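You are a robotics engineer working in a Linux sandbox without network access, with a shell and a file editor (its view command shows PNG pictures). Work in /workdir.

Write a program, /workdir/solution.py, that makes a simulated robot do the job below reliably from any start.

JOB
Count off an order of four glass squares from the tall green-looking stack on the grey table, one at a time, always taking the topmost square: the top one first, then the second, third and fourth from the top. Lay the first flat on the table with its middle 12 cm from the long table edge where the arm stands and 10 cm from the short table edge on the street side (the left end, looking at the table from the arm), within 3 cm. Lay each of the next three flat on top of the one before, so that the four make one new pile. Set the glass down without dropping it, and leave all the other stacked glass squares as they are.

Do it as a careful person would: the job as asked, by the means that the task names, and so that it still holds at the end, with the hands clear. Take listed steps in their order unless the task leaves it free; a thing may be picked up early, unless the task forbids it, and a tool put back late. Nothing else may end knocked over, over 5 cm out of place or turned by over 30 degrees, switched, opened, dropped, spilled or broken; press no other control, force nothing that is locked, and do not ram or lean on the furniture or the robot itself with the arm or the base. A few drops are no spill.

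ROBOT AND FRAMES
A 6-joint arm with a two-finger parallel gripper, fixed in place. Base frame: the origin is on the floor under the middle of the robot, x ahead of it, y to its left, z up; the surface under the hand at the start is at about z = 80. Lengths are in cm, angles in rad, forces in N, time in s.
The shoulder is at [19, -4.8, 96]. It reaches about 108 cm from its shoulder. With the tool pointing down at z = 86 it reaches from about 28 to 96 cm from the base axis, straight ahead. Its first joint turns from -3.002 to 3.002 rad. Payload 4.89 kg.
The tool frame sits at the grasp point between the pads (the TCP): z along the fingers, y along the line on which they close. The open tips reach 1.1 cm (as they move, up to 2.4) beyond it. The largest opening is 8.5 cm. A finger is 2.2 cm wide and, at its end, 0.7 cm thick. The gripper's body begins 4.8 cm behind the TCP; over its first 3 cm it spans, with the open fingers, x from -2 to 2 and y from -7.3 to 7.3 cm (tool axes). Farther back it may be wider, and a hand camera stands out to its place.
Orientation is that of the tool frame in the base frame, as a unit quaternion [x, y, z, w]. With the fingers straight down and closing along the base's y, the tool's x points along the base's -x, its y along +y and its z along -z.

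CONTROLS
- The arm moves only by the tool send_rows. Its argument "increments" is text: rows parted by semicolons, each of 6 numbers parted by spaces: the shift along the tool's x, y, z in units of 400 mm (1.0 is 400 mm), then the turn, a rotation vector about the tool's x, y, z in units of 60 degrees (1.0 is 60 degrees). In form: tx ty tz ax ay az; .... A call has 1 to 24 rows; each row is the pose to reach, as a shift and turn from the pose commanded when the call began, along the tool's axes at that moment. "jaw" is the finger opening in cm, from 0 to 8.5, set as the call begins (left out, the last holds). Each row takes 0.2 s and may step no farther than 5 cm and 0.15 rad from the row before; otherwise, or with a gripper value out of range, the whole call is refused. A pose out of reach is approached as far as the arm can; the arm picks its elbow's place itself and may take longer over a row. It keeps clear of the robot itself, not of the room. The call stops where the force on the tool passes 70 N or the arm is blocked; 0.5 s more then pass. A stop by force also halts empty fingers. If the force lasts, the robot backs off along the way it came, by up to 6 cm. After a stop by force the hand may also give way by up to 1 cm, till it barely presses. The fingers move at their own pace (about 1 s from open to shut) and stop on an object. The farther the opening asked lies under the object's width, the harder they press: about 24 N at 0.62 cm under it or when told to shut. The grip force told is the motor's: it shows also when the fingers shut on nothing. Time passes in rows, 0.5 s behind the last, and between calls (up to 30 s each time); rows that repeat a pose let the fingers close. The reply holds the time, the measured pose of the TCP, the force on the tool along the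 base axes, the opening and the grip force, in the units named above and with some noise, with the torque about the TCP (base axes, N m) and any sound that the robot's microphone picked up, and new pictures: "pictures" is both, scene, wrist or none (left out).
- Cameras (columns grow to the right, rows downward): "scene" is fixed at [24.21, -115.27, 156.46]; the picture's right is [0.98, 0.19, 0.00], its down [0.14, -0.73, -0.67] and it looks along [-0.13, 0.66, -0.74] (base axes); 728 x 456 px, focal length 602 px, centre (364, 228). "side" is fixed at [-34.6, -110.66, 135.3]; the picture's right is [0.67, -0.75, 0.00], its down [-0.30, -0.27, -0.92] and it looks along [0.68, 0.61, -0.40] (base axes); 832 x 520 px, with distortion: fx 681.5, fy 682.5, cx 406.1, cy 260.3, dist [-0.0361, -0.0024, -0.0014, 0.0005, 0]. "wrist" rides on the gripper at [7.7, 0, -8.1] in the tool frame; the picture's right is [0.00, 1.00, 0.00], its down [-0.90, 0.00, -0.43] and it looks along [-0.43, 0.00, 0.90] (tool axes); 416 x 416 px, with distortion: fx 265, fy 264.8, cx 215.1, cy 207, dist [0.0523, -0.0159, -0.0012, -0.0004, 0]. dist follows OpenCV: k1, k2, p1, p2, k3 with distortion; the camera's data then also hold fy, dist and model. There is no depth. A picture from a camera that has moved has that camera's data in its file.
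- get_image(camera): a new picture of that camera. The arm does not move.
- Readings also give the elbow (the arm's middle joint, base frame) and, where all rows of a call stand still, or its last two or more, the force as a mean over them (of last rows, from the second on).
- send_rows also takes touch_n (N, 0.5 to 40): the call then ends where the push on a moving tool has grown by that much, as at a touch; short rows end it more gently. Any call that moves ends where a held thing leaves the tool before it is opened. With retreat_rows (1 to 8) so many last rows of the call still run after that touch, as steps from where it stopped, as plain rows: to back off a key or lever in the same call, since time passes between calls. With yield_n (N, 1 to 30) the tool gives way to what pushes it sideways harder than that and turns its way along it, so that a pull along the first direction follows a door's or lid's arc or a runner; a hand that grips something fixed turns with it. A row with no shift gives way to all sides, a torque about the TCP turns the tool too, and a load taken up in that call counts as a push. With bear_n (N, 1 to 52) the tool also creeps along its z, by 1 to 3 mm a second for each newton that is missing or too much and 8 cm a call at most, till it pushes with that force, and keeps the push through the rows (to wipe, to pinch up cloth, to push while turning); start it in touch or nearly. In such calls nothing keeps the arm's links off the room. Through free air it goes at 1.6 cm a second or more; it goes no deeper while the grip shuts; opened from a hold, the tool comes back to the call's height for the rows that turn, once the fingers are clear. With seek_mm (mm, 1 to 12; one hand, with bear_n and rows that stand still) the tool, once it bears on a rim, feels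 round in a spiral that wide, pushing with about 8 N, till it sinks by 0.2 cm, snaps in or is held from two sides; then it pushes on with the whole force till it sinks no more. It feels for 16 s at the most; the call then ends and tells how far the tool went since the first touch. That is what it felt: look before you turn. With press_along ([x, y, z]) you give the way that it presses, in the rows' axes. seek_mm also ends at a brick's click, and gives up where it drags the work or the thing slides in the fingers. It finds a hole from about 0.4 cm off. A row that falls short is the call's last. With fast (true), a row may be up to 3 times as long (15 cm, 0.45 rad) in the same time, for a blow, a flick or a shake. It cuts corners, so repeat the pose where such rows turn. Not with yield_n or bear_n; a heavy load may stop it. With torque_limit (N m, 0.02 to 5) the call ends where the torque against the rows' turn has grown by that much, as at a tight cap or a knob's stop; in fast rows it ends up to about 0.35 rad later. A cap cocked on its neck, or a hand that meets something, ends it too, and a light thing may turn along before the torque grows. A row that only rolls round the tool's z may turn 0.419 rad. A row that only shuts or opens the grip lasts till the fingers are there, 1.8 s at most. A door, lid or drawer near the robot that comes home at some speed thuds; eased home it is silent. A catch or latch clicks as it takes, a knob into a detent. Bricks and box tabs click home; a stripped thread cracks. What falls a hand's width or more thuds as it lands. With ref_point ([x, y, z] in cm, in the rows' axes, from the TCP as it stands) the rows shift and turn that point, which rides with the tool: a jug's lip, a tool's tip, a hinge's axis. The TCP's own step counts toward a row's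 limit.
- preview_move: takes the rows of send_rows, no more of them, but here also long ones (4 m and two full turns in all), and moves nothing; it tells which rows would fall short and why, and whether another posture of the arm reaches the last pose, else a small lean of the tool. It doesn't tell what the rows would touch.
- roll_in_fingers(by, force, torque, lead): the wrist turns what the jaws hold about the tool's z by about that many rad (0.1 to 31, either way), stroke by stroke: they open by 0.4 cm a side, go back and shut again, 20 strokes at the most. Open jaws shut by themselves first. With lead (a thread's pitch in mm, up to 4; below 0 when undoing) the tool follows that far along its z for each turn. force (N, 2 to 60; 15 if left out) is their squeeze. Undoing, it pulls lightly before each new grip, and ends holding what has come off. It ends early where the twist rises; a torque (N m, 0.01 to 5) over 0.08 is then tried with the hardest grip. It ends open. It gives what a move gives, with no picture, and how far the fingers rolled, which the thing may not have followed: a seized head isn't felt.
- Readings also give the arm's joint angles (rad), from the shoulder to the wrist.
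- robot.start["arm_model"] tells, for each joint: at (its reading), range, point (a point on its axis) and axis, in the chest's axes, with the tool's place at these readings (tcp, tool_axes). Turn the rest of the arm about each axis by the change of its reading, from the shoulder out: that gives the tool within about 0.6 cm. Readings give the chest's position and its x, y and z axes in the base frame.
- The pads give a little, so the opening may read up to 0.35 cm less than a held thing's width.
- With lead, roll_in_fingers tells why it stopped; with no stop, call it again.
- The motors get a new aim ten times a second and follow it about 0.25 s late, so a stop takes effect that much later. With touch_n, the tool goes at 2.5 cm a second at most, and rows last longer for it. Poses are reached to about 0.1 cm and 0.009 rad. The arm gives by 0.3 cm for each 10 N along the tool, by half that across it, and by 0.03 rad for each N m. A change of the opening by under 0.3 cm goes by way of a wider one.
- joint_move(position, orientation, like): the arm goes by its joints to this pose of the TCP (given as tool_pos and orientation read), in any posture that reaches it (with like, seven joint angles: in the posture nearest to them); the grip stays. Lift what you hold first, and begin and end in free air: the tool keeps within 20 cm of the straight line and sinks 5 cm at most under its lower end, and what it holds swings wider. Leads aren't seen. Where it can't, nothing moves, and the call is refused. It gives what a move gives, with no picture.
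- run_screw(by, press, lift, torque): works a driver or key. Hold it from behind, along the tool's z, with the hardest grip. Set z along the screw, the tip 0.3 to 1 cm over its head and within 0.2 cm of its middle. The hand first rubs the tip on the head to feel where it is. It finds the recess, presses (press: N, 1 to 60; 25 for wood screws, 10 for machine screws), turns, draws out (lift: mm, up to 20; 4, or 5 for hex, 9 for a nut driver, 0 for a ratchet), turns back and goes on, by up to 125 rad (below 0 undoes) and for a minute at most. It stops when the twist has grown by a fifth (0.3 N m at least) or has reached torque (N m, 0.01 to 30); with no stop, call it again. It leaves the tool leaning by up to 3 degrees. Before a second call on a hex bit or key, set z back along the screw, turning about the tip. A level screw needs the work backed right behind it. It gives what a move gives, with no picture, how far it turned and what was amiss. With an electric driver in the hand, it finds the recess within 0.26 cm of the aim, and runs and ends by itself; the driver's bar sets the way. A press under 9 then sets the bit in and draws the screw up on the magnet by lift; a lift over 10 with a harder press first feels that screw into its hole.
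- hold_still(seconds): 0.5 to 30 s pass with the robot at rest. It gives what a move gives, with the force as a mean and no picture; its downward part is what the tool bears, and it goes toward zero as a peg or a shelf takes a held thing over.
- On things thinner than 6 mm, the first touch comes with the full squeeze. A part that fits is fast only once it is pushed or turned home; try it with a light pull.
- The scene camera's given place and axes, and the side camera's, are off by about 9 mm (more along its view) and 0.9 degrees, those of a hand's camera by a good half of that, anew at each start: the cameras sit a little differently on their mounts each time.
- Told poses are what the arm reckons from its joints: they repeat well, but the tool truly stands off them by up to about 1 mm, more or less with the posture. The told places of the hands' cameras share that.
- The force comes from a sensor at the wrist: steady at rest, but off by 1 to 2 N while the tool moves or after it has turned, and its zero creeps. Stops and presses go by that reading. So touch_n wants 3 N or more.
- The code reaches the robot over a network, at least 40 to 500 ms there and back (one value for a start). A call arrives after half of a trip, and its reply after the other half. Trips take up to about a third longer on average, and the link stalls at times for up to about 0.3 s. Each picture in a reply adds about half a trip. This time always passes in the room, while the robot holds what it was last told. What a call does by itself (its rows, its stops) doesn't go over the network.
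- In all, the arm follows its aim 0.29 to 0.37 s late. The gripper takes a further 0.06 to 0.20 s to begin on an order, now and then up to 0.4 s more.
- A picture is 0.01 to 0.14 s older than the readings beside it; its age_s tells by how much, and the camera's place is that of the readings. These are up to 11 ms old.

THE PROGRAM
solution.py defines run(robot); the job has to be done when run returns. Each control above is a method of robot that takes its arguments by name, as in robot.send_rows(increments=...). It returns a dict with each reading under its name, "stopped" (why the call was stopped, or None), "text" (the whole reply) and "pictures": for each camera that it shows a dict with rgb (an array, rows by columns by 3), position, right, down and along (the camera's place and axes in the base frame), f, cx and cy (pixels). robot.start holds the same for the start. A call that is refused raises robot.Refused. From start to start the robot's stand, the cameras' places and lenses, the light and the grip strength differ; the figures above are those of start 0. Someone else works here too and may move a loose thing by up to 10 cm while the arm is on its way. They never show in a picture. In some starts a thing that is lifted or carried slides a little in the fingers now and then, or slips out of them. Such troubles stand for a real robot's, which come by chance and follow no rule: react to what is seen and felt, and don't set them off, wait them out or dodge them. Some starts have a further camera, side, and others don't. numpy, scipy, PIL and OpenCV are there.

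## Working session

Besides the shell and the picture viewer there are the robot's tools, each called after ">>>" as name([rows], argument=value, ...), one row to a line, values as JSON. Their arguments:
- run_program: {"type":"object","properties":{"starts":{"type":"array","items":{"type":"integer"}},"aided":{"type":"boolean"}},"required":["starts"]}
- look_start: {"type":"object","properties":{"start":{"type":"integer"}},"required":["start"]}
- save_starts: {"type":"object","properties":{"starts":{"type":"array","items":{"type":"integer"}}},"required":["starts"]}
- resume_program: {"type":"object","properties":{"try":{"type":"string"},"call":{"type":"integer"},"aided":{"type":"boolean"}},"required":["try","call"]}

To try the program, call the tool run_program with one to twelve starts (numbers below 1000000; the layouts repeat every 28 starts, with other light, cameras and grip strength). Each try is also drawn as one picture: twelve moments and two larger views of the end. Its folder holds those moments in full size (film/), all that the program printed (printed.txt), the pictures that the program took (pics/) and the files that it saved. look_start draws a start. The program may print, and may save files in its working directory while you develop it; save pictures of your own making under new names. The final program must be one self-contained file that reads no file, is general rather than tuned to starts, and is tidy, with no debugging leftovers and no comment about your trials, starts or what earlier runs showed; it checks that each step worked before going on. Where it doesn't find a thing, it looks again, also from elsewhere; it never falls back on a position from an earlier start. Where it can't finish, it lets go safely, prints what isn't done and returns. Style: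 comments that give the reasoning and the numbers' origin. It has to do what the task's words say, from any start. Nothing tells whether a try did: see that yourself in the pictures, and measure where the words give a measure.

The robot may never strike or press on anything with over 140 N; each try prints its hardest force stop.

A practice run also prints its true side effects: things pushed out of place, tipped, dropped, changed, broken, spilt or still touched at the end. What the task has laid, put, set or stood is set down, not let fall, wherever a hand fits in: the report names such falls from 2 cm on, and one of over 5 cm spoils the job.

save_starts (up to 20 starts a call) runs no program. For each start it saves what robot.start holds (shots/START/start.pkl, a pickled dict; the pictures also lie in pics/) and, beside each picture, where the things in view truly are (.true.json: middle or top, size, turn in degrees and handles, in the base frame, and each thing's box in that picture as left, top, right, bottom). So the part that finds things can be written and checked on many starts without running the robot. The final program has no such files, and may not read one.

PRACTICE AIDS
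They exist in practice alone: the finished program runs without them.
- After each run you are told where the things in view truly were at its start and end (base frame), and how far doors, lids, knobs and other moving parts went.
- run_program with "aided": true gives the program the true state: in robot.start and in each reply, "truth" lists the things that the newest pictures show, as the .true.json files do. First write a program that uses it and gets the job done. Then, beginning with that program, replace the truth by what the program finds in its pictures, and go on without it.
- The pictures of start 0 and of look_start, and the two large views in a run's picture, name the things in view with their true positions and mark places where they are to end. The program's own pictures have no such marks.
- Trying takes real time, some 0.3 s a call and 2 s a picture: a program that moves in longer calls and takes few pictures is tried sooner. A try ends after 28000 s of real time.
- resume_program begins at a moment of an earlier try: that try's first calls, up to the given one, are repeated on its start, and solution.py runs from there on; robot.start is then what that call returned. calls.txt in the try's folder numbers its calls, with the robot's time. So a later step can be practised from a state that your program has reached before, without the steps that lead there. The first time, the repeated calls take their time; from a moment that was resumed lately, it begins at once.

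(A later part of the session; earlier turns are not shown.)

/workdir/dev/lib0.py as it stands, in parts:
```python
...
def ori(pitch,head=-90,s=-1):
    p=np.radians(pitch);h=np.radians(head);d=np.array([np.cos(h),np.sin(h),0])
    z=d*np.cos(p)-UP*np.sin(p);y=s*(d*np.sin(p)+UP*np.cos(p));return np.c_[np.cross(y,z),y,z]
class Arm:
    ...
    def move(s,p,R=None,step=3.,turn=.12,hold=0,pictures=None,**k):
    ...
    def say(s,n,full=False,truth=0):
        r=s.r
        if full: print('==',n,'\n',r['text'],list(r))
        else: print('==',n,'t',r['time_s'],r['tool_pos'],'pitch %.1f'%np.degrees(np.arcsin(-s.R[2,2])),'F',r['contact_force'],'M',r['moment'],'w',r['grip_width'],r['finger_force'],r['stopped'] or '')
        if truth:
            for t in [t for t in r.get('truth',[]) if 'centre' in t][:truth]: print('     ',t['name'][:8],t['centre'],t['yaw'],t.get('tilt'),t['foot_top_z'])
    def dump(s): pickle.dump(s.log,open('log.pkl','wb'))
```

View /workdir/m.png

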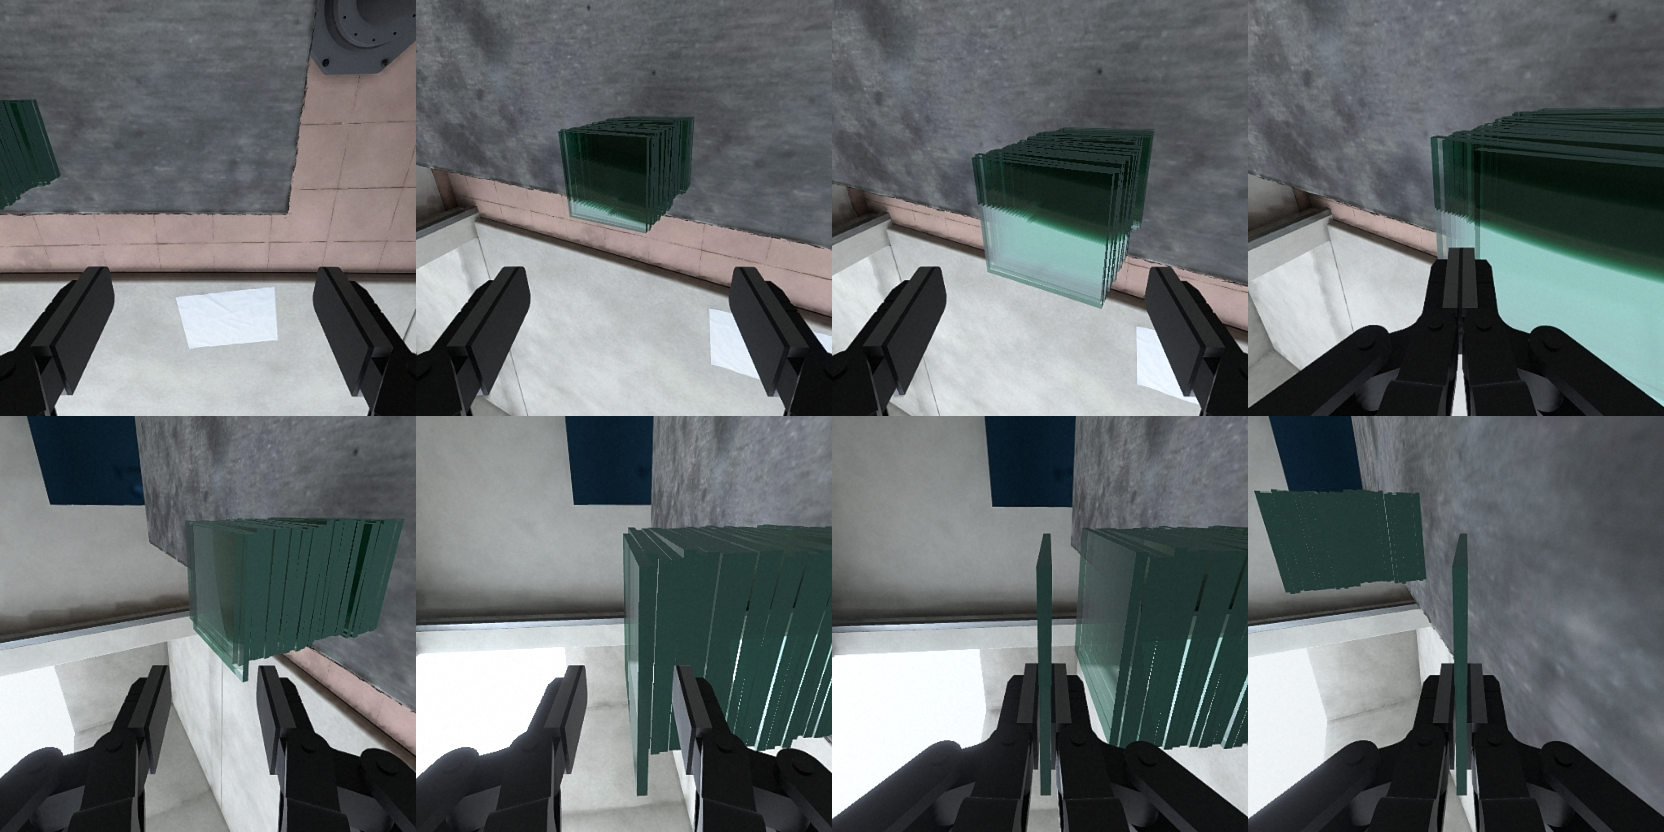

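```bash
cd /workdir; cat > dev/exp2.py <<'E'
def run(robot):
    a=Arm(robot)
    try: main(a,robot)
    finally: a.dump()
def near(a,g,n=4):
    L=[t for t in a.r['truth'] if 'centre' in t and np.hypot(*(np.array(t['centre'])-g)[:2])<14]
    for t in sorted(L,key=lambda t:-t['centre'][2])[:n]: print('      ',t['centre'],t['yaw'],t.get('tilt'),t['foot_top_z'])
    return np.array(max(L,key=lambda t:t['centre'][2])['centre']) if L else None
def main(a,robot):
    T=robot.start['truth']
    c=np.array([t for t in T if t['name'].startswith('top')][0]['centre'])
    g=np.array([t for t in T if 'corner' in t['name']][0]['top'])+[3,4,0]
    for k in range(4):
        a.move(c+[-3,12,18],ori(65),jaw=8.5,pictures='wrist')
        a.move(c+[0,5,8],ori(65),pictures='wrist');a.say('look2');c=near(a,c)
        R=ori(60); tip=R@[0,0.7,2.4]
        a.move(c+[0,-3.5,1.0]-tip,R,jaw=0,hold=2)
        a.move(a.p-[0,0,1.4],R,step=.06,touch_n=3);a.say('touch')
        zt=a.p[2]
        a.move(a.p+[0,0,1],R)
        p=c+[0,-5.45-1.2,0]-tip;p[2]=zt+1
        a.move(p,R);p[2]=zt-.25
        a.move(p,R,step=.5,hold=1);a.say('behind')
        a.move(p+[0,4.2,.05],R,step=.25,touch_n=6,pictures='wrist');a.say('pulled');near(a,c,3)
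        a.move(a.p+[0,-.5,0],R);a.move(a.p+[0,0,4],R)
        a.move(c+[0,7,8],ori(65),jaw=8.5,pictures='wrist');a.say('look3');c1=near(a,c,3)
        e=c1+[0,5.45,0]
        a.move(e+[0,7,6],ori(25),jaw=4)
        R=ori(5)
        a.move(e+[0,5,1],R)
        a.move(e+[0,0.1,.7],R,step=.5,touch_n=5);a.say('in')
        a.move(a.p,R,jaw=0,hold=4);a.say('shut')
        a.move(a.p+[0,0,3],R,step=.5,hold=3,pictures='wrist');a.say('lift');near(a,c,3)
        R=ori(22)
        a.move(g+[0,4,18],R,step=2)
        E=g+[0,-5.45+.7*k,.5*k]
        far=R@[0,.25,11.0]
        a.move(E+[0,0,1]-far,R,step=1.5,pictures='wrist');a.say('low');near(a,g,1)
        a.move(a.p-[0,0,1.6],R,step=.07,touch_n=3,pictures='wrist');a.say('down');near(a,g,2)
        a.move(a.p-R[:,1]*1.2,R,step=.4,jaw=4,pictures='wrist');a.say('open');near(a,g,2)
        al=[45,45,55,38][k]
        R=ori(al);heel=R@[0,2.7,2.25]
        d=1.6
        H=E+[0,10.7-d*np.cos(np.radians(al))+.7*np.sin(np.radians(al)),.2]
        a.move(H-heel,R,step=.2,turn=.04,pictures='both');a.say('ramp');near(a,g,2)
        for j in range(2):
            a.move(a.p+[0,.8,0],R,step=.1,pictures='wrist');a.say('draw');near(a,g,2)
        a.move(a.p+[0,2,0],R,step=.2,pictures='wrist');a.say('draw');near(a,g,2)
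        a.move(a.p+[0,1,6],R)
        a.move(g+[0,0,14],ori(90),jaw=8.5,pictures='wrist');a.say('pile');near(a,g)
        a.move(g+[3,10,12],ori(55),jaw=8.5,pictures='wrist')
        a.move(g+[0,0,30],ori(70))
E
cat dev/lib0.py dev/exp2.py > solution.py
```

```text
(no output)
```

>>> run_program(starts=[2], aided=true)

```text
start 2: the program ran to its end; ended at 245 s after 112 calls; force stops 0; side effects: none; picture: runs/004_start2/film.png
truly, at the start (base frame, cm): top square of the stack middle [31.5, -82.5, 97.3], turned -179.0 degrees; cutting table street corner top [31.0, -56.0, 80.0], turned 180.0 degrees; stacked glass square middle [31.5, -82.7, 96.8], turned -180.0 degrees; stacked glass square middle [31.6, -82.4, 96.3], turned -180.0 degrees; stacked glass square middle [31.6, -82.4, 95.8], turned 180.0 degrees
truly, at the end (base frame, cm): top square of the stack middle [34.0, -52.4, 80.2], turned -178.0 degrees; cutting table street corner top [31.0, -56.0, 80.0], turned 180.0 degrees; stacked glass square middle [34.1, -52.0, 80.7], turned -180.0 degrees; stacked glass square middle [34.1, -51.9, 81.2], turned 179.0 degrees; stacked glass square middle [34.0, -50.7, 81.7], turned 180.0 degrees; stacked glass square middle [31.2, -81.1, 95.4], turned -180.0 degrees; stacked glass square middle [31.3, -81.0, 94.9], turned -180.0 degrees; stacked glass square middle [31.3, -80.9, 94.4], turned -179.0 degrees; stacked glass square middle [31.3, -80.8, 93.9], turned -179.0 degrees; stacked glass square middle [31.3, -80.9, 93.4], turned -179.0 degrees; tenth square from the top of the stack middle [31.3, -81.1, 92.9], turned -179.0 degrees; stacked glass square middle [31.2, -80.9, 92.4], turned -179.0 degrees; stacked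 glass square middle [31.3, -80.9, 91.9], turned -178.0 degrees; stacked glass square middle [31.4, -81.0, 91.4], turned 179.0 degrees; stacked glass square middle [31.3, -81.1, 90.9], turned -180.0 degrees; stacked glass square middle [31.4, -81.0, 90.5], turned -179.0 degrees
look3 t 206.4 [31.36, -74.44, 103.92] pitch 64.8 F [-0.3, -0.2, -1.0] M [-0.03, -0.06, 0.02] w 8.48 0.1 
       [31.4, -78.8, 95.9] 180.0 0 [95.6, 96.2]
       [31.2, -80.9, 95.4] -179.0 0 [95.1, 95.7]
       [31.3, -80.8, 94.9] -180.0 0 [94.6, 95.2]
== in t 212.5 [31.44, -73.22, 96.6] pitch 5.0 F [-0.2, 2.0, 1.2] M [0.04, -0.01, 0.04] w 4.03 0.1 
== shut t 214.1 [31.44, -73.23, 96.62] pitch 4.7 F [-0.1, 0.7, 0.9] M [-0.17, 0.07, -0.04] w 0.48 37.8 
== lift t 216.6 [31.41, -73.27, 99.57] pitch 4.9 F [0.6, -0.1, -1.4] M [0.1, 0.01, -0.1] w 0.48 37.6 
       [31.4, -79.1, 99.1] 180.0 5 [98.4, 99.8]
       [31.2, -81.1, 95.4] -180.0 0 [95.1, 95.7]
       [31.3, -81.0, 94.9] -180.0 0 [94.6, 95.2]
== low t 222.1 [34.03, -45.32, 86.81] pitch 22.0 F [0.9, 0.5, -1.3] M [0.05, 0.05, -0.11] w 0.48 37.3 
       [34.0, -50.8, 84.7] 180.0 22 [82.4, 86.9]
== down t 226.3 [34.03, -45.24, 85.82] pitch 21.8 F [-0.3, -0.4, -0.1] M [0.0, 0.0, 0.04] w 0.48 37.9 stopped in row 18: the force on the tool changed by as much as was asked; the commanded pose now lies on the row's line, as far along as the tool got
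       [34.0, -50.7, 83.7] 180.0 21 [81.5, 85.9]
       [34.1, -51.9, 81.2] 179.0 0 [81.0, 81.5]
== open t 227.8 [34.03, -45.72, 86.96] pitch 22.2 F [0.1, -0.5, -0.5] M [0.04, 0.01, -0.03] w 3.99 0.6 
       [34.0, -50.6, 83.5] 180.0 19 [81.5, 85.4]
       [34.1, -51.9, 81.2] 179.0 0 [81.0, 81.5]
== ramp t 230.3 [33.97, -45.34, 85.24] pitch 38.0 F [0.2, 1.3, -0.1] M [-0.07, 0.02, -0.02] w 3.99 0.1 
       [34.0, -50.4, 82.5] -180.0 8 [81.5, 83.5]
       [34.1, -51.9, 81.2] 179.0 0 [81.0, 81.5]
== draw t 232.6 [34.05, -44.57, 85.16] pitch 38.0 F [0.9, 0.8, -0.8] M [-0.09, 0.08, -0.09] w 3.99 0.1 
       [34.0, -50.5, 82.2] 180.0 5 [81.5, 82.9]
       [34.1, -51.9, 81.2] 179.0 0 [81.0, 81.5]
== draw t 234.9 [33.98, -43.73, 85.2] pitch 38.0 F [-0.5, 0.5, 0.3] M [-0.05, -0.06, 0.06] w 3.99 0.0 
       [34.0, -50.7, 81.7] 180.0 0 [81.5, 82.0]
       [34.1, -51.9, 81.2] 179.0 0 [81.0, 81.5]
== draw t 237.6 [34.05, -41.78, 85.19] pitch 38.0 F [-0.4, -0.2, 0.4] M [0.04, -0.05, 0.04] w 3.99 0.0 
       [34.0, -50.7, 81.7] 180.0 0 [81.5, 82.0]
       [34.1, -51.9, 81.2] 179.0 0 [81.0, 81.5]
== pile t 241.1 [34.05, -51.97, 94.01] pitch 89.7 F [0.9, 1.4, 1.0] M [-0.34, 0.16, 0.01] w 8.53 0.0 
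       [34.0, -50.7, 81.7] 180.0 0 [81.5, 82.0]
       [34.1, -51.9, 81.2] 179.0 0 [81.0, 81.5]
       [34.1, -52.0, 80.7] -180.0 0 [80.5, 81.0]
       [34.0, -52.4, 80.2] -178.0 0 [80.0, 80.5]
```

```bash
cd /workdir; cut -c1-105 runs/004_start2/printed.txt | sed 's/ M \[.*//' | head -128
```

```text
== look2 t 5.9 [31.55, -77.57, 105.28] pitch 64.8 F [-1.2, -0.4, -0.1]
       [31.5, -82.5, 97.3] -179.0 1 [97.0, 97.6]
       [31.5, -82.7, 96.8] -180.0 1 [96.5, 97.1]
       [31.6, -82.4, 96.3] -180.0 1 [96.0, 96.6]
       [31.6, -82.4, 95.8] 180.0 1 [95.5, 96.1]
== touch t 13.0 [31.5, -85.37, 99.71] pitch 59.9 F [0.0, 0.0, 0.9]
== behind t 16.4 [31.52, -88.58, 99.43] pitch 60.0 F [-0.2, -0.1, 0.3]
== pulled t 20.4 [31.44, -84.35, 99.53] pitch 59.8 F [0.0, -1.8, 1.8]
       [31.5, -79.0, 97.3] -179.0 0 [97.0, 97.6]
       [31.5, -82.1, 96.8] -180.0 0 [96.5, 97.1]
       [31.7, -81.8, 96.3] -180.0 0 [96.0, 96.6]
== look3 t 23.9 [31.46, -75.48, 105.29] pitch 64.3 F [0.8, -0.3, -0.5]
       [31.5, -79.4, 97.3] -178.0 1 [97.0, 97.6]
       [31.4, -82.1, 96.8] -180.0 1 [96.5, 97.1]
       [31.6, -81.9, 96.3] -180.0 1 [96.0, 96.6]
== in t 29.7 [31.5, -73.89, 97.95] pitch 4.9 F [0.5, 0.4, -0.8]
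== shut t 31.4 [31.49, -73.89, 98.02] pitch 4.6 F [-0.3, 0.5, -0.7]
== lift t 33.8 [31.5, -73.91, 101.02] pitch 5.0 F [0.0, 0.0, -2.5]
       [31.5, -79.4, 100.6] -178.0 5 [99.8, 101.4]
       [31.4, -82.2, 96.8] -180.0 1 [96.5, 97.1]
       [31.6, -81.9, 96.3] -180.0 1 [96.0, 96.6]
== low t 40.0 [34.1, -47.37, 85.29] pitch 21.9 F [0.8, 0.6, -1.7]
       [34.1, -52.5, 83.3] -178.0 22 [80.9, 85.6]
== down t 44.5 [34.06, -47.31, 84.26] pitch 21.8 F [-0.9, -0.8, 0.3]
       [34.1, -52.5, 82.3] -178.0 21 [80.0, 84.6]
== open t 46.0 [34.13, -47.77, 85.28] pitch 22.2 F [-0.9, 0.5, -0.7]
       [34.1, -52.4, 82.0] -178.0 18 [80.0, 83.9]
== ramp t 48.7 [33.89, -47.68, 83.74] pitch 44.9 F [-0.5, 1.1, -0.9]
       [34.0, -52.3, 81.2] -178.0 10 [80.0, 82.3]
== draw t 51.0 [33.98, -46.96, 83.7] pitch 45.0 F [-0.1, 0.0, -1.1]
       [34.0, -52.3, 80.8] -178.0 6 [80.0, 81.6]
== draw t 53.3 [33.98, -46.08, 83.8] pitch 45.1 F [-0.3, 0.8, 0.0]
       [34.0, -52.4, 80.2] -178.0 0 [80.0, 80.5]
== draw t 56.0 [33.98, -44.09, 83.75] pitch 45.0 F [-0.9, 0.0, 0.0]
       [34.0, -52.4, 80.2] -178.0 0 [80.0, 80.5]
== pile t 59.3 [34.06, -52.01, 94.0] pitch 89.8 F [0.7, 1.0, 0.0]
       [34.0, -52.4, 80.2] -178.0 0 [80.0, 80.5]
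== look2 t 67.1 [31.55, -77.51, 105.38] pitch 64.8 F [-0.1, 1.3, -0.8]
       [31.4, -82.2, 96.8] -180.0 1 [96.5, 97.1]
       [31.6, -81.9, 96.3] -180.0 1 [96.0, 96.6]
       [31.5, -82.0, 95.8] 180.0 1 [95.5, 96.1]
       [31.4, -81.9, 95.3] -179.0 1 [95.0, 95.6]
== touch t 73.8 [31.35, -85.08, 99.26] pitch 59.9 F [-0.6, -0.8, 2.0]
== behind t 77.1 [31.46, -88.24, 98.99] pitch 59.9 F [0.2, 0.5, 0.5]
== pulled t 81.2 [31.36, -84.09, 99.17] pitch 59.7 F [0.3, -1.6, 2.7]
       [31.3, -79.3, 96.8] -180.0 0 [96.5, 97.1]
       [31.6, -81.4, 96.3] -180.0 0 [96.0, 96.6]
       [31.5, -81.4, 95.8] 180.0 0 [95.5, 96.1]
== look3 t 84.6 [31.41, -75.2, 104.73] pitch 64.9 F [0.0, -0.7, -0.4]
       [31.3, -79.3, 96.8] -180.0 0 [96.6, 97.1]
       [31.6, -81.4, 96.4] -180.0 0 [96.1, 96.6]
       [31.5, -81.4, 95.9] 180.0 0 [95.6, 96.1]
== in t 90.4 [31.28, -73.74, 97.5] pitch 4.9 F [-0.5, -0.3, -0.3]
== shut t 92.0 [31.27, -73.73, 97.5] pitch 4.5 F [0.3, -0.8, 0.5]
== lift t 94.5 [31.25, -73.83, 100.44] pitch 5.5 F [0.0, -1.0, -1.5]
       [31.3, -79.6, 100.0] 180.0 5 [99.1, 100.8]
       [31.6, -81.6, 96.4] -180.0 0 [96.1, 96.7]
       [31.5, -81.6, 95.9] 180.0 0 [95.6, 96.2]
== low t 100.4 [34.02, -46.6, 85.85] pitch 22.2 F [0.2, -0.1, -1.4]
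       [34.1, -52.0, 83.7] 180.0 22 [81.4, 86.0]
== down t 104.8 [34.03, -46.53, 84.79] pitch 21.6 F [0.2, 0.3, -1.1]
       [34.1, -52.0, 82.7] 180.0 21 [80.5, 84.9]
       [34.0, -52.4, 80.2] -178.0 0 [80.0, 80.5]
== open t 106.3 [33.99, -46.98, 85.93] pitch 22.2 F [0.7, 0.5, -1.7]
       [34.0, -51.9, 82.5] -180.0 18 [80.5, 84.4]
       [34.0, -52.4, 80.2] -178.0 0 [80.0, 80.5]
== ramp t 109.0 [34.01, -47.05, 84.19] pitch 45.1 F [-0.3, 0.9, -1.1]
       [34.0, -51.9, 81.5] -180.0 8 [80.5, 82.6]
       [34.0, -52.4, 80.2] -178.0 0 [80.0, 80.5]
== draw t 111.5 [34.02, -46.22, 84.18] pitch 45.1 F [0.6, -0.1, -0.1]
       [34.0, -52.0, 80.7] -180.0 0 [80.5, 81.0]
       [34.0, -52.4, 80.2] -178.0 0 [80.0, 80.5]
== draw t 113.8 [34.12, -45.47, 84.18] pitch 45.1 F [0.1, 0.6, -0.3]
       [34.0, -52.0, 80.7] -180.0 0 [80.5, 81.0]
       [34.0, -52.4, 80.2] -178.0 0 [80.0, 80.5]
== draw t 116.6 [34.02, -43.41, 84.2] pitch 45.1 F [0.3, 0.5, -0.5]
       [34.0, -52.0, 80.7] -180.0 0 [80.5, 81.0]
       [34.0, -52.4, 80.2] -178.0 0 [80.0, 80.5]
== pile t 119.9 [33.98, -52.01, 93.94] pitch 89.8 F [2.4, 0.8, -0.3]
       [34.0, -52.0, 80.7] -180.0 0 [80.5, 81.0]
       [34.0, -52.4, 80.2] -178.0 0 [80.0, 80.5]
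== look2 t 127.6 [31.41, -77.17, 104.85] pitch 65.0 F [0.8, 0.6, 0.6]
       [31.6, -81.6, 96.4] -180.0 0 [96.1, 96.7]
       [31.5, -81.6, 95.9] 180.0 0 [95.6, 96.2]
       [31.3, -81.5, 95.4] -179.0 0 [95.1, 95.7]
       [31.4, -81.5, 94.9] -179.0 0 [94.6, 95.2]
== touch t 134.1 [31.6, -84.54, 98.82] pitch 60.2 F [0.8, -0.7, 0.7]
== behind t 137.5 [31.53, -87.7, 98.61] pitch 59.7 F [0.1, -0.7, -0.4]
== pulled t 141.5 [31.62, -83.44, 98.74] pitch 59.9 F [0.4, -1.6, 3.2]
       [31.6, -78.7, 96.3] -180.0 0 [96.0, 96.6]
       [31.5, -81.0, 95.8] 180.0 0 [95.5, 96.1]
       [31.3, -81.0, 95.3] -179.0 0 [95.0, 95.6]
== look3 t 144.9 [31.49, -74.56, 104.39] pitch 64.8 F [-0.2, 0.2, 0.4]
       [31.6, -79.1, 96.4] -180.0 0 [96.1, 96.7]
       [31.5, -81.1, 95.9] 180.0 0 [95.6, 96.2]
       [31.3, -81.0, 95.4] -179.0 0 [95.1, 95.7]
== in t 150.7 [31.61, -73.54, 97.12] pitch 4.9 F [-0.1, 0.5, -1.6]
== shut t 152.4 [31.61, -73.54, 97.14] pitch 4.7 F [-0.2, -0.1, 0.1]
== lift t 154.8 [31.6, -73.56, 100.13] pitch 5.3 F [0.3, -0.3, -2.6]
       [31.7, -79.5, 99.6] 180.0 5 [98.9, 100.4]
       [31.4, -81.4, 95.9] 179.0 0 [95.6, 96.2]
       [31.2, -81.3, 95.4] -179.0 0 [95.1, 95.7]
== low t 160.5 [33.99, -45.99, 86.34] pitch 21.9 F [-0.3, 0.3, -1.7]
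       [34.1, -51.5, 84.2] 180.0 22 [81.9, 86.4]
== down t 164.6 [33.97, -45.9, 85.36] pitch 21.6 F [-0.7, 0.0, -0.9]
       [34.0, -51.5, 83.2] 180.0 21 [81.0, 85.4]
       [34.0, -52.0, 80.7] -180.0 0 [80.5, 81.0]
== open t 166.1 [33.98, -46.39, 86.5] pitch 22.2 F [0.4, 0.0, 0.0]
       [34.1, -51.4, 83.0] 179.0 18 [81.0, 84.9]
       [34.1, -52.0, 80.7] -180.0 0 [80.5, 81.0]
== ramp t 169.7 [34.0, -46.59, 84.6] pitch 55.2 F [1.7, 1.2, 0.5]
       [34.1, -51.9, 81.2] 179.0 0 [81.0, 81.5]
       [34.1, -52.0, 80.7] -180.0 0 [80.5, 81.0]
== draw t 172.1 [33.95, -45.86, 84.55] pitch 55.2 F [0.9, 0.4, -0.6]
       [34.1, -51.9, 81.2] 179.0 0 [81.0, 81.5]
       [34.1, -52.0, 80.7] -180.0 0 [80.5, 81.0]
== draw t 174.3 [33.98, -45.1, 84.53] pitch 54.7 F [0.8, -0.1, -0.7]
       [34.1, -51.9, 81.2] 179.0 0 [81.0, 81.5]
       [34.1, -52.0, 80.7] -180.0 0 [80.5, 81.0]
== draw t 177.0 [34.02, -43.03, 84.56] pitch 55.2 F [0.8, 0.1, -0.1]
       [34.1, -51.9, 81.2] 179.0 0 [81.0, 81.5]
       [34.1, -52.0, 80.7] -180.0 0 [80.5, 81.0]
== pile t 180.3 [34.03, -51.96, 93.95] pitch 89.7 F [1.5, 1.7, -0.3]
       [34.1, -51.9, 81.2] 179.0 0 [81.0, 81.5]
       [34.1, -52.0, 80.7] -180.0 0 [80.5, 81.0]
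       [34.0, -52.4, 80.2] -178.0 0 [80.0, 80.5]
== look2 t 188.3 [31.63, -76.69, 104.49] pitch 64.7 F [0.6, 1.1, 0.6]
       [31.4, -81.4, 95.9] 179.0 0 [95.6, 96.2]
```

View /workdir/runs/004_start2/film.png

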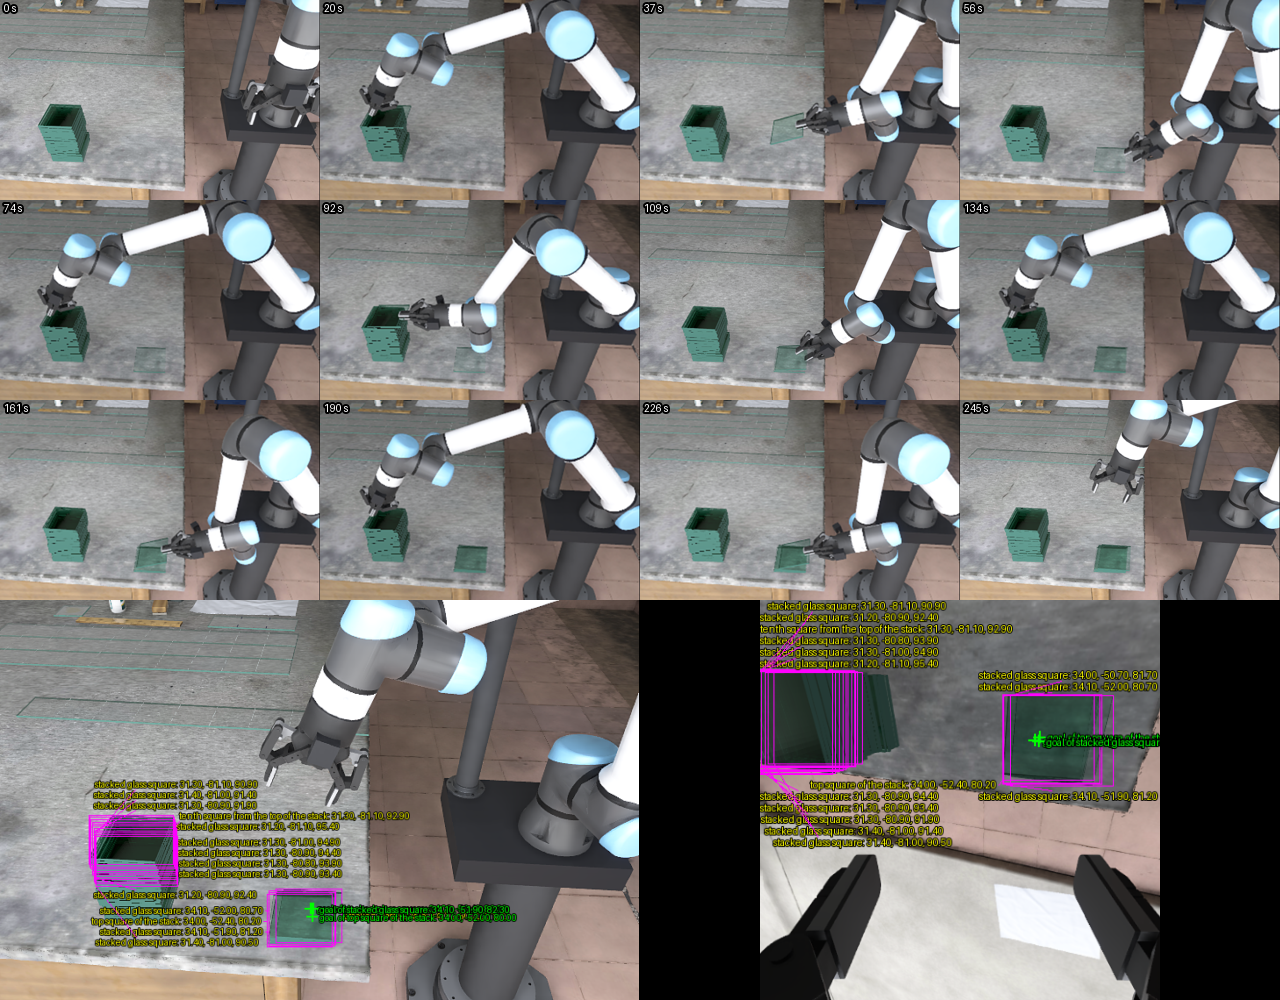

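```bash
cd /workdir; python3 - <<'E'
import pickle,numpy as np
from PIL import Image
L=pickle.load(open('runs/004_start2/log.pkl','rb'))
P=[(i,r) for i,r in enumerate(L) if r.get('pictures') and r['grip_width']>8]
print([(i,r['tool_pos']) for i,r in P][:12])
m=Image.new('RGB',(416*3,416*2))
for n,j in enumerate([3,4,5,9,10,19]): m.paste(Image.fromarray(P[j][1]['pictures']['wrist']['rgb']),(n%3*416,n//3*416))
m.save('m.png')
E
```

```text
[(0, [52.28, -23.6, 118.84]), (1, [28.42, -70.49, 115.32]), (2, [31.55, -77.57, 105.28]), (11, [31.46, -75.48, 105.29]), (26, [34.06, -52.01, 94.0]), (27, [36.96, -42.02, 91.97]), (29, [28.47, -70.55, 115.24]), (30, [31.55, -77.51, 105.38]), (39, [31.41, -75.2, 104.73]), (54, [33.98, -52.01, 93.94]), (55, [37.0, -41.95, 92.03]), (57, [28.42, -70.24, 114.84])]
```

View /workdir/m.png

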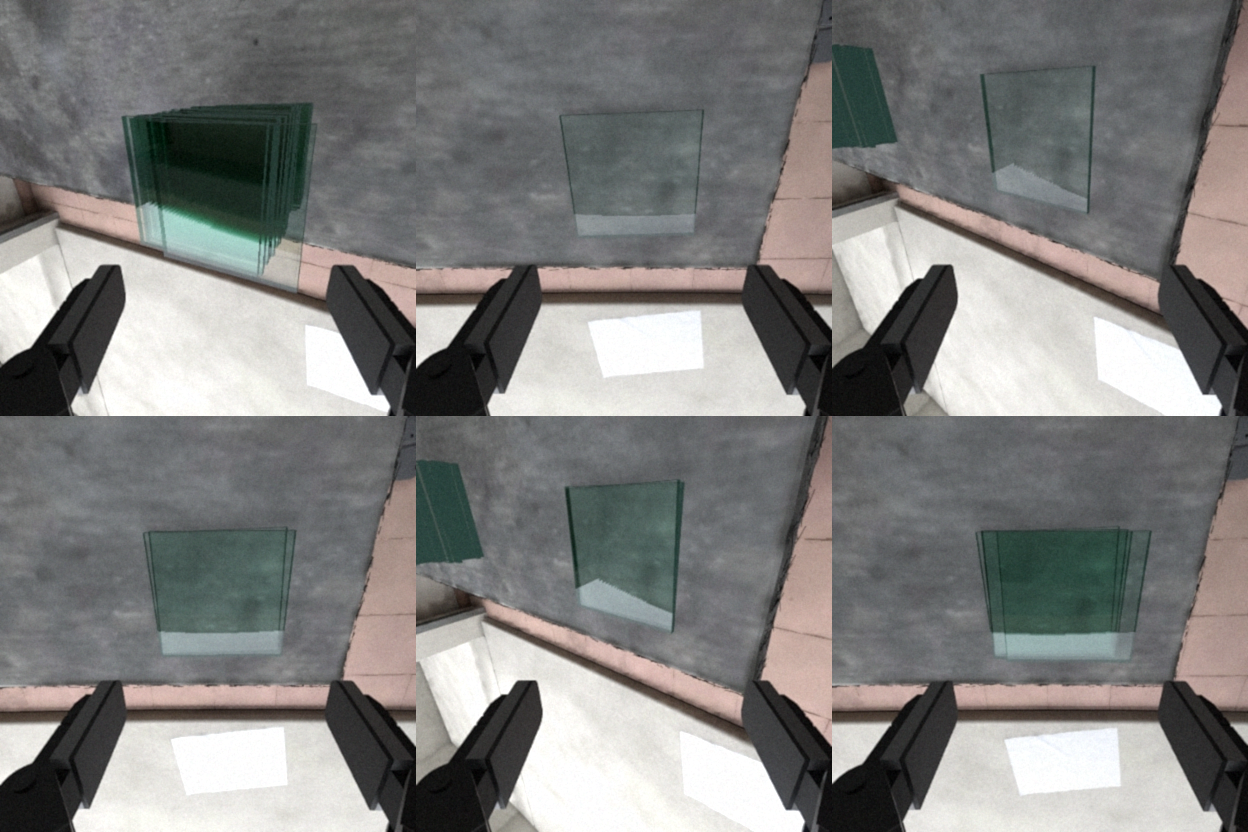

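```bash
cd /workdir; cat > dev/exp3.py <<'E'
def run(robot):
    a=Arm(robot)
    try: main(a,robot)
    finally: a.dump()
def near(a,g,n=4):
    L=[t for t in a.r['truth'] if 'centre' in t and np.hypot(*(np.array(t['centre'])-g)[:2])<14]
    print('      ',' | '.join('%s %d %s'%(t['centre'],t['yaw'],t.get('tilt')) for t in sorted(L,key=lambda t:-t['centre'][2])[:n]))
    return np.array(max(L,key=lambda t:t['centre'][2])['centre']) if L else None
def main(a,robot):
    T=robot.start['truth']
    c=np.array([t for t in T if t['name'].startswith('top')][0]['centre'])
    g=np.array([t for t in T if 'corner' in t['name']][0]['top'])+[3,4,0]
    w=robot.start['pictures']['wrist']
    mp=a.R.T@(w['position']-a.p);mR=a.R.T@np.c_[w['right'],w['down'],w['along']]
    print('mount',mp,mR[:,2],w['f'])
    def view(eye,at,psi,tag):
        z=np.array(at,float)-eye;z/=np.linalg.norm(z);d=np.array([np.cos(np.radians(psi)),np.sin(np.radians(psi)),0])
        x=np.cross(d,z);x/=np.linalg.norm(x);R=Rotation.from_matrix(np.c_[x,np.cross(z,x),z]@mR.T).as_matrix()
        a.move(eye-R@mp,R,jaw=8.5,hold=1,step=4,pictures='wrist')['tag']=tag
        if a.r['stopped'] or np.linalg.norm(a.p-eye+R@mp)>.5: a.say(tag+' SHORT')
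    f=c*[1,1,0]+[0,0,80]
    view(f+[0,32,48],f+[0,28,0],0,'o0')
    view(f+[10,42,42],f+[2,26,0],-70,'o1')
    view(f+[-16,28,40],f+[0,24,0],0,'o2')
    view(f+[6,14,44],f+[0,22,0],55,'o3')
    print(robot.preview_move(increments='0 0 0.1 0 0 0; 2 0 0 0 0 0'))
    for k in range(4):
        view(c+[0,0,20],c,55,'top');a.say('top');c=near(a,c)
        pit,dip,rise,rows=[(65,.35,.05,3),(68,.35,.1,6),(65,.42,.1,4),(65,.28,0,2)][k]
        R=ori(pit); tip=R@[0,0.7,2.3]
        a.move(c+[0,-3,3.0]-tip,R,jaw=0)
        a.move(c+[0,-3,.8]-tip,R,step=1,hold=1)
        a.move(a.p-[0,0,1.2],R,step=.05,touch_n=3);a.say('touch')
        zt=a.p[2];print('   tip z',(a.p+a.R@[0,.7,2.3])[2])
        a.move(a.p+[0,0,1],R)
        p=c+[0,-5.45-.8,0]-tip;p[2]=zt+1
        a.move(p,R);p[2]=zt-dip
        a.move(p,R,step=.5,hold=1);a.move(p,R,hold=1);a.say('behind')
        a.move(p+[0,3.8,rise],R,step=3.9/rows,pictures='wrist')['tag']='pulled';a.say('pulled');near(a,c,3)
        a.move(a.p+[0,0,4],R,step=2)
        view(c+[0,1.5,20],c+[0,1.5,0],55,'out');c1=near(a,c,3)
        e=c1+[0,5.45,0]
        a.move(e+[0,7,6],ori(25),jaw=4)
        R=ori(5)
        a.move(e+[0,4,1.1],R,hold=1,pictures='wrist')['tag']='pre'
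        a.move(e+[0,0.1,1.1],R,step=.5,touch_n=5)
        a.move(a.p,R,jaw=0,hold=3);a.say('shut')
        a.move(a.p+[0,0,3],R,step=1,hold=1,pictures='wrist')['tag']='lift';a.say('lift');near(a,c,3)
        a.move(g+[0,5,18],ori(22),step=2);a.say('carry')
        a.move(g+[0,5,13],ori(50),step=2,hold=1,pictures='wrist')['tag']='held';a.say('held');near(a,g,3)
        R=ori(22)
        E=g+[0,-5.45+.3*k,.5*k]
        far=R@[0,.25,11.1]
        a.move(E+[0,0,.8]-far,R,step=1.5,hold=1,pictures='wrist')['tag']='low';a.say('low');near(a,g,1)
        if a.r['grip_width']<.2:
            a.move(a.p+[0,0,20]);view(f+[0,22,44],f+[0,22,0],0,'lost');return
        a.move(a.p-[0,0,1.6],R,step=.07,touch_n=3);a.say('down')
        a.move(a.p-R[:,1]*1.2,R,step=.4,jaw=4)
        al=42
        R=ori(al);heel=R@[0,2.7,2.25]
        d=1.8
        H=E+[0,10.7-d*np.cos(np.radians(al))+.7*np.sin(np.radians(al)),.1]
        a.move(H-heel,R,step=.2,turn=.04);a.say('ramp')
        a.move(a.p+[0,3.5,0],R,step=.15);a.say('draw')
        a.move(a.p+[0,1,6],R)
        view(g+[1,0,22],g,0,'pile');near(a,g)
        a.move(g+[0,0,30],ori(75))
E
cat dev/lib0.py dev/exp3.py > solution.py
```

```text
(no output)
```

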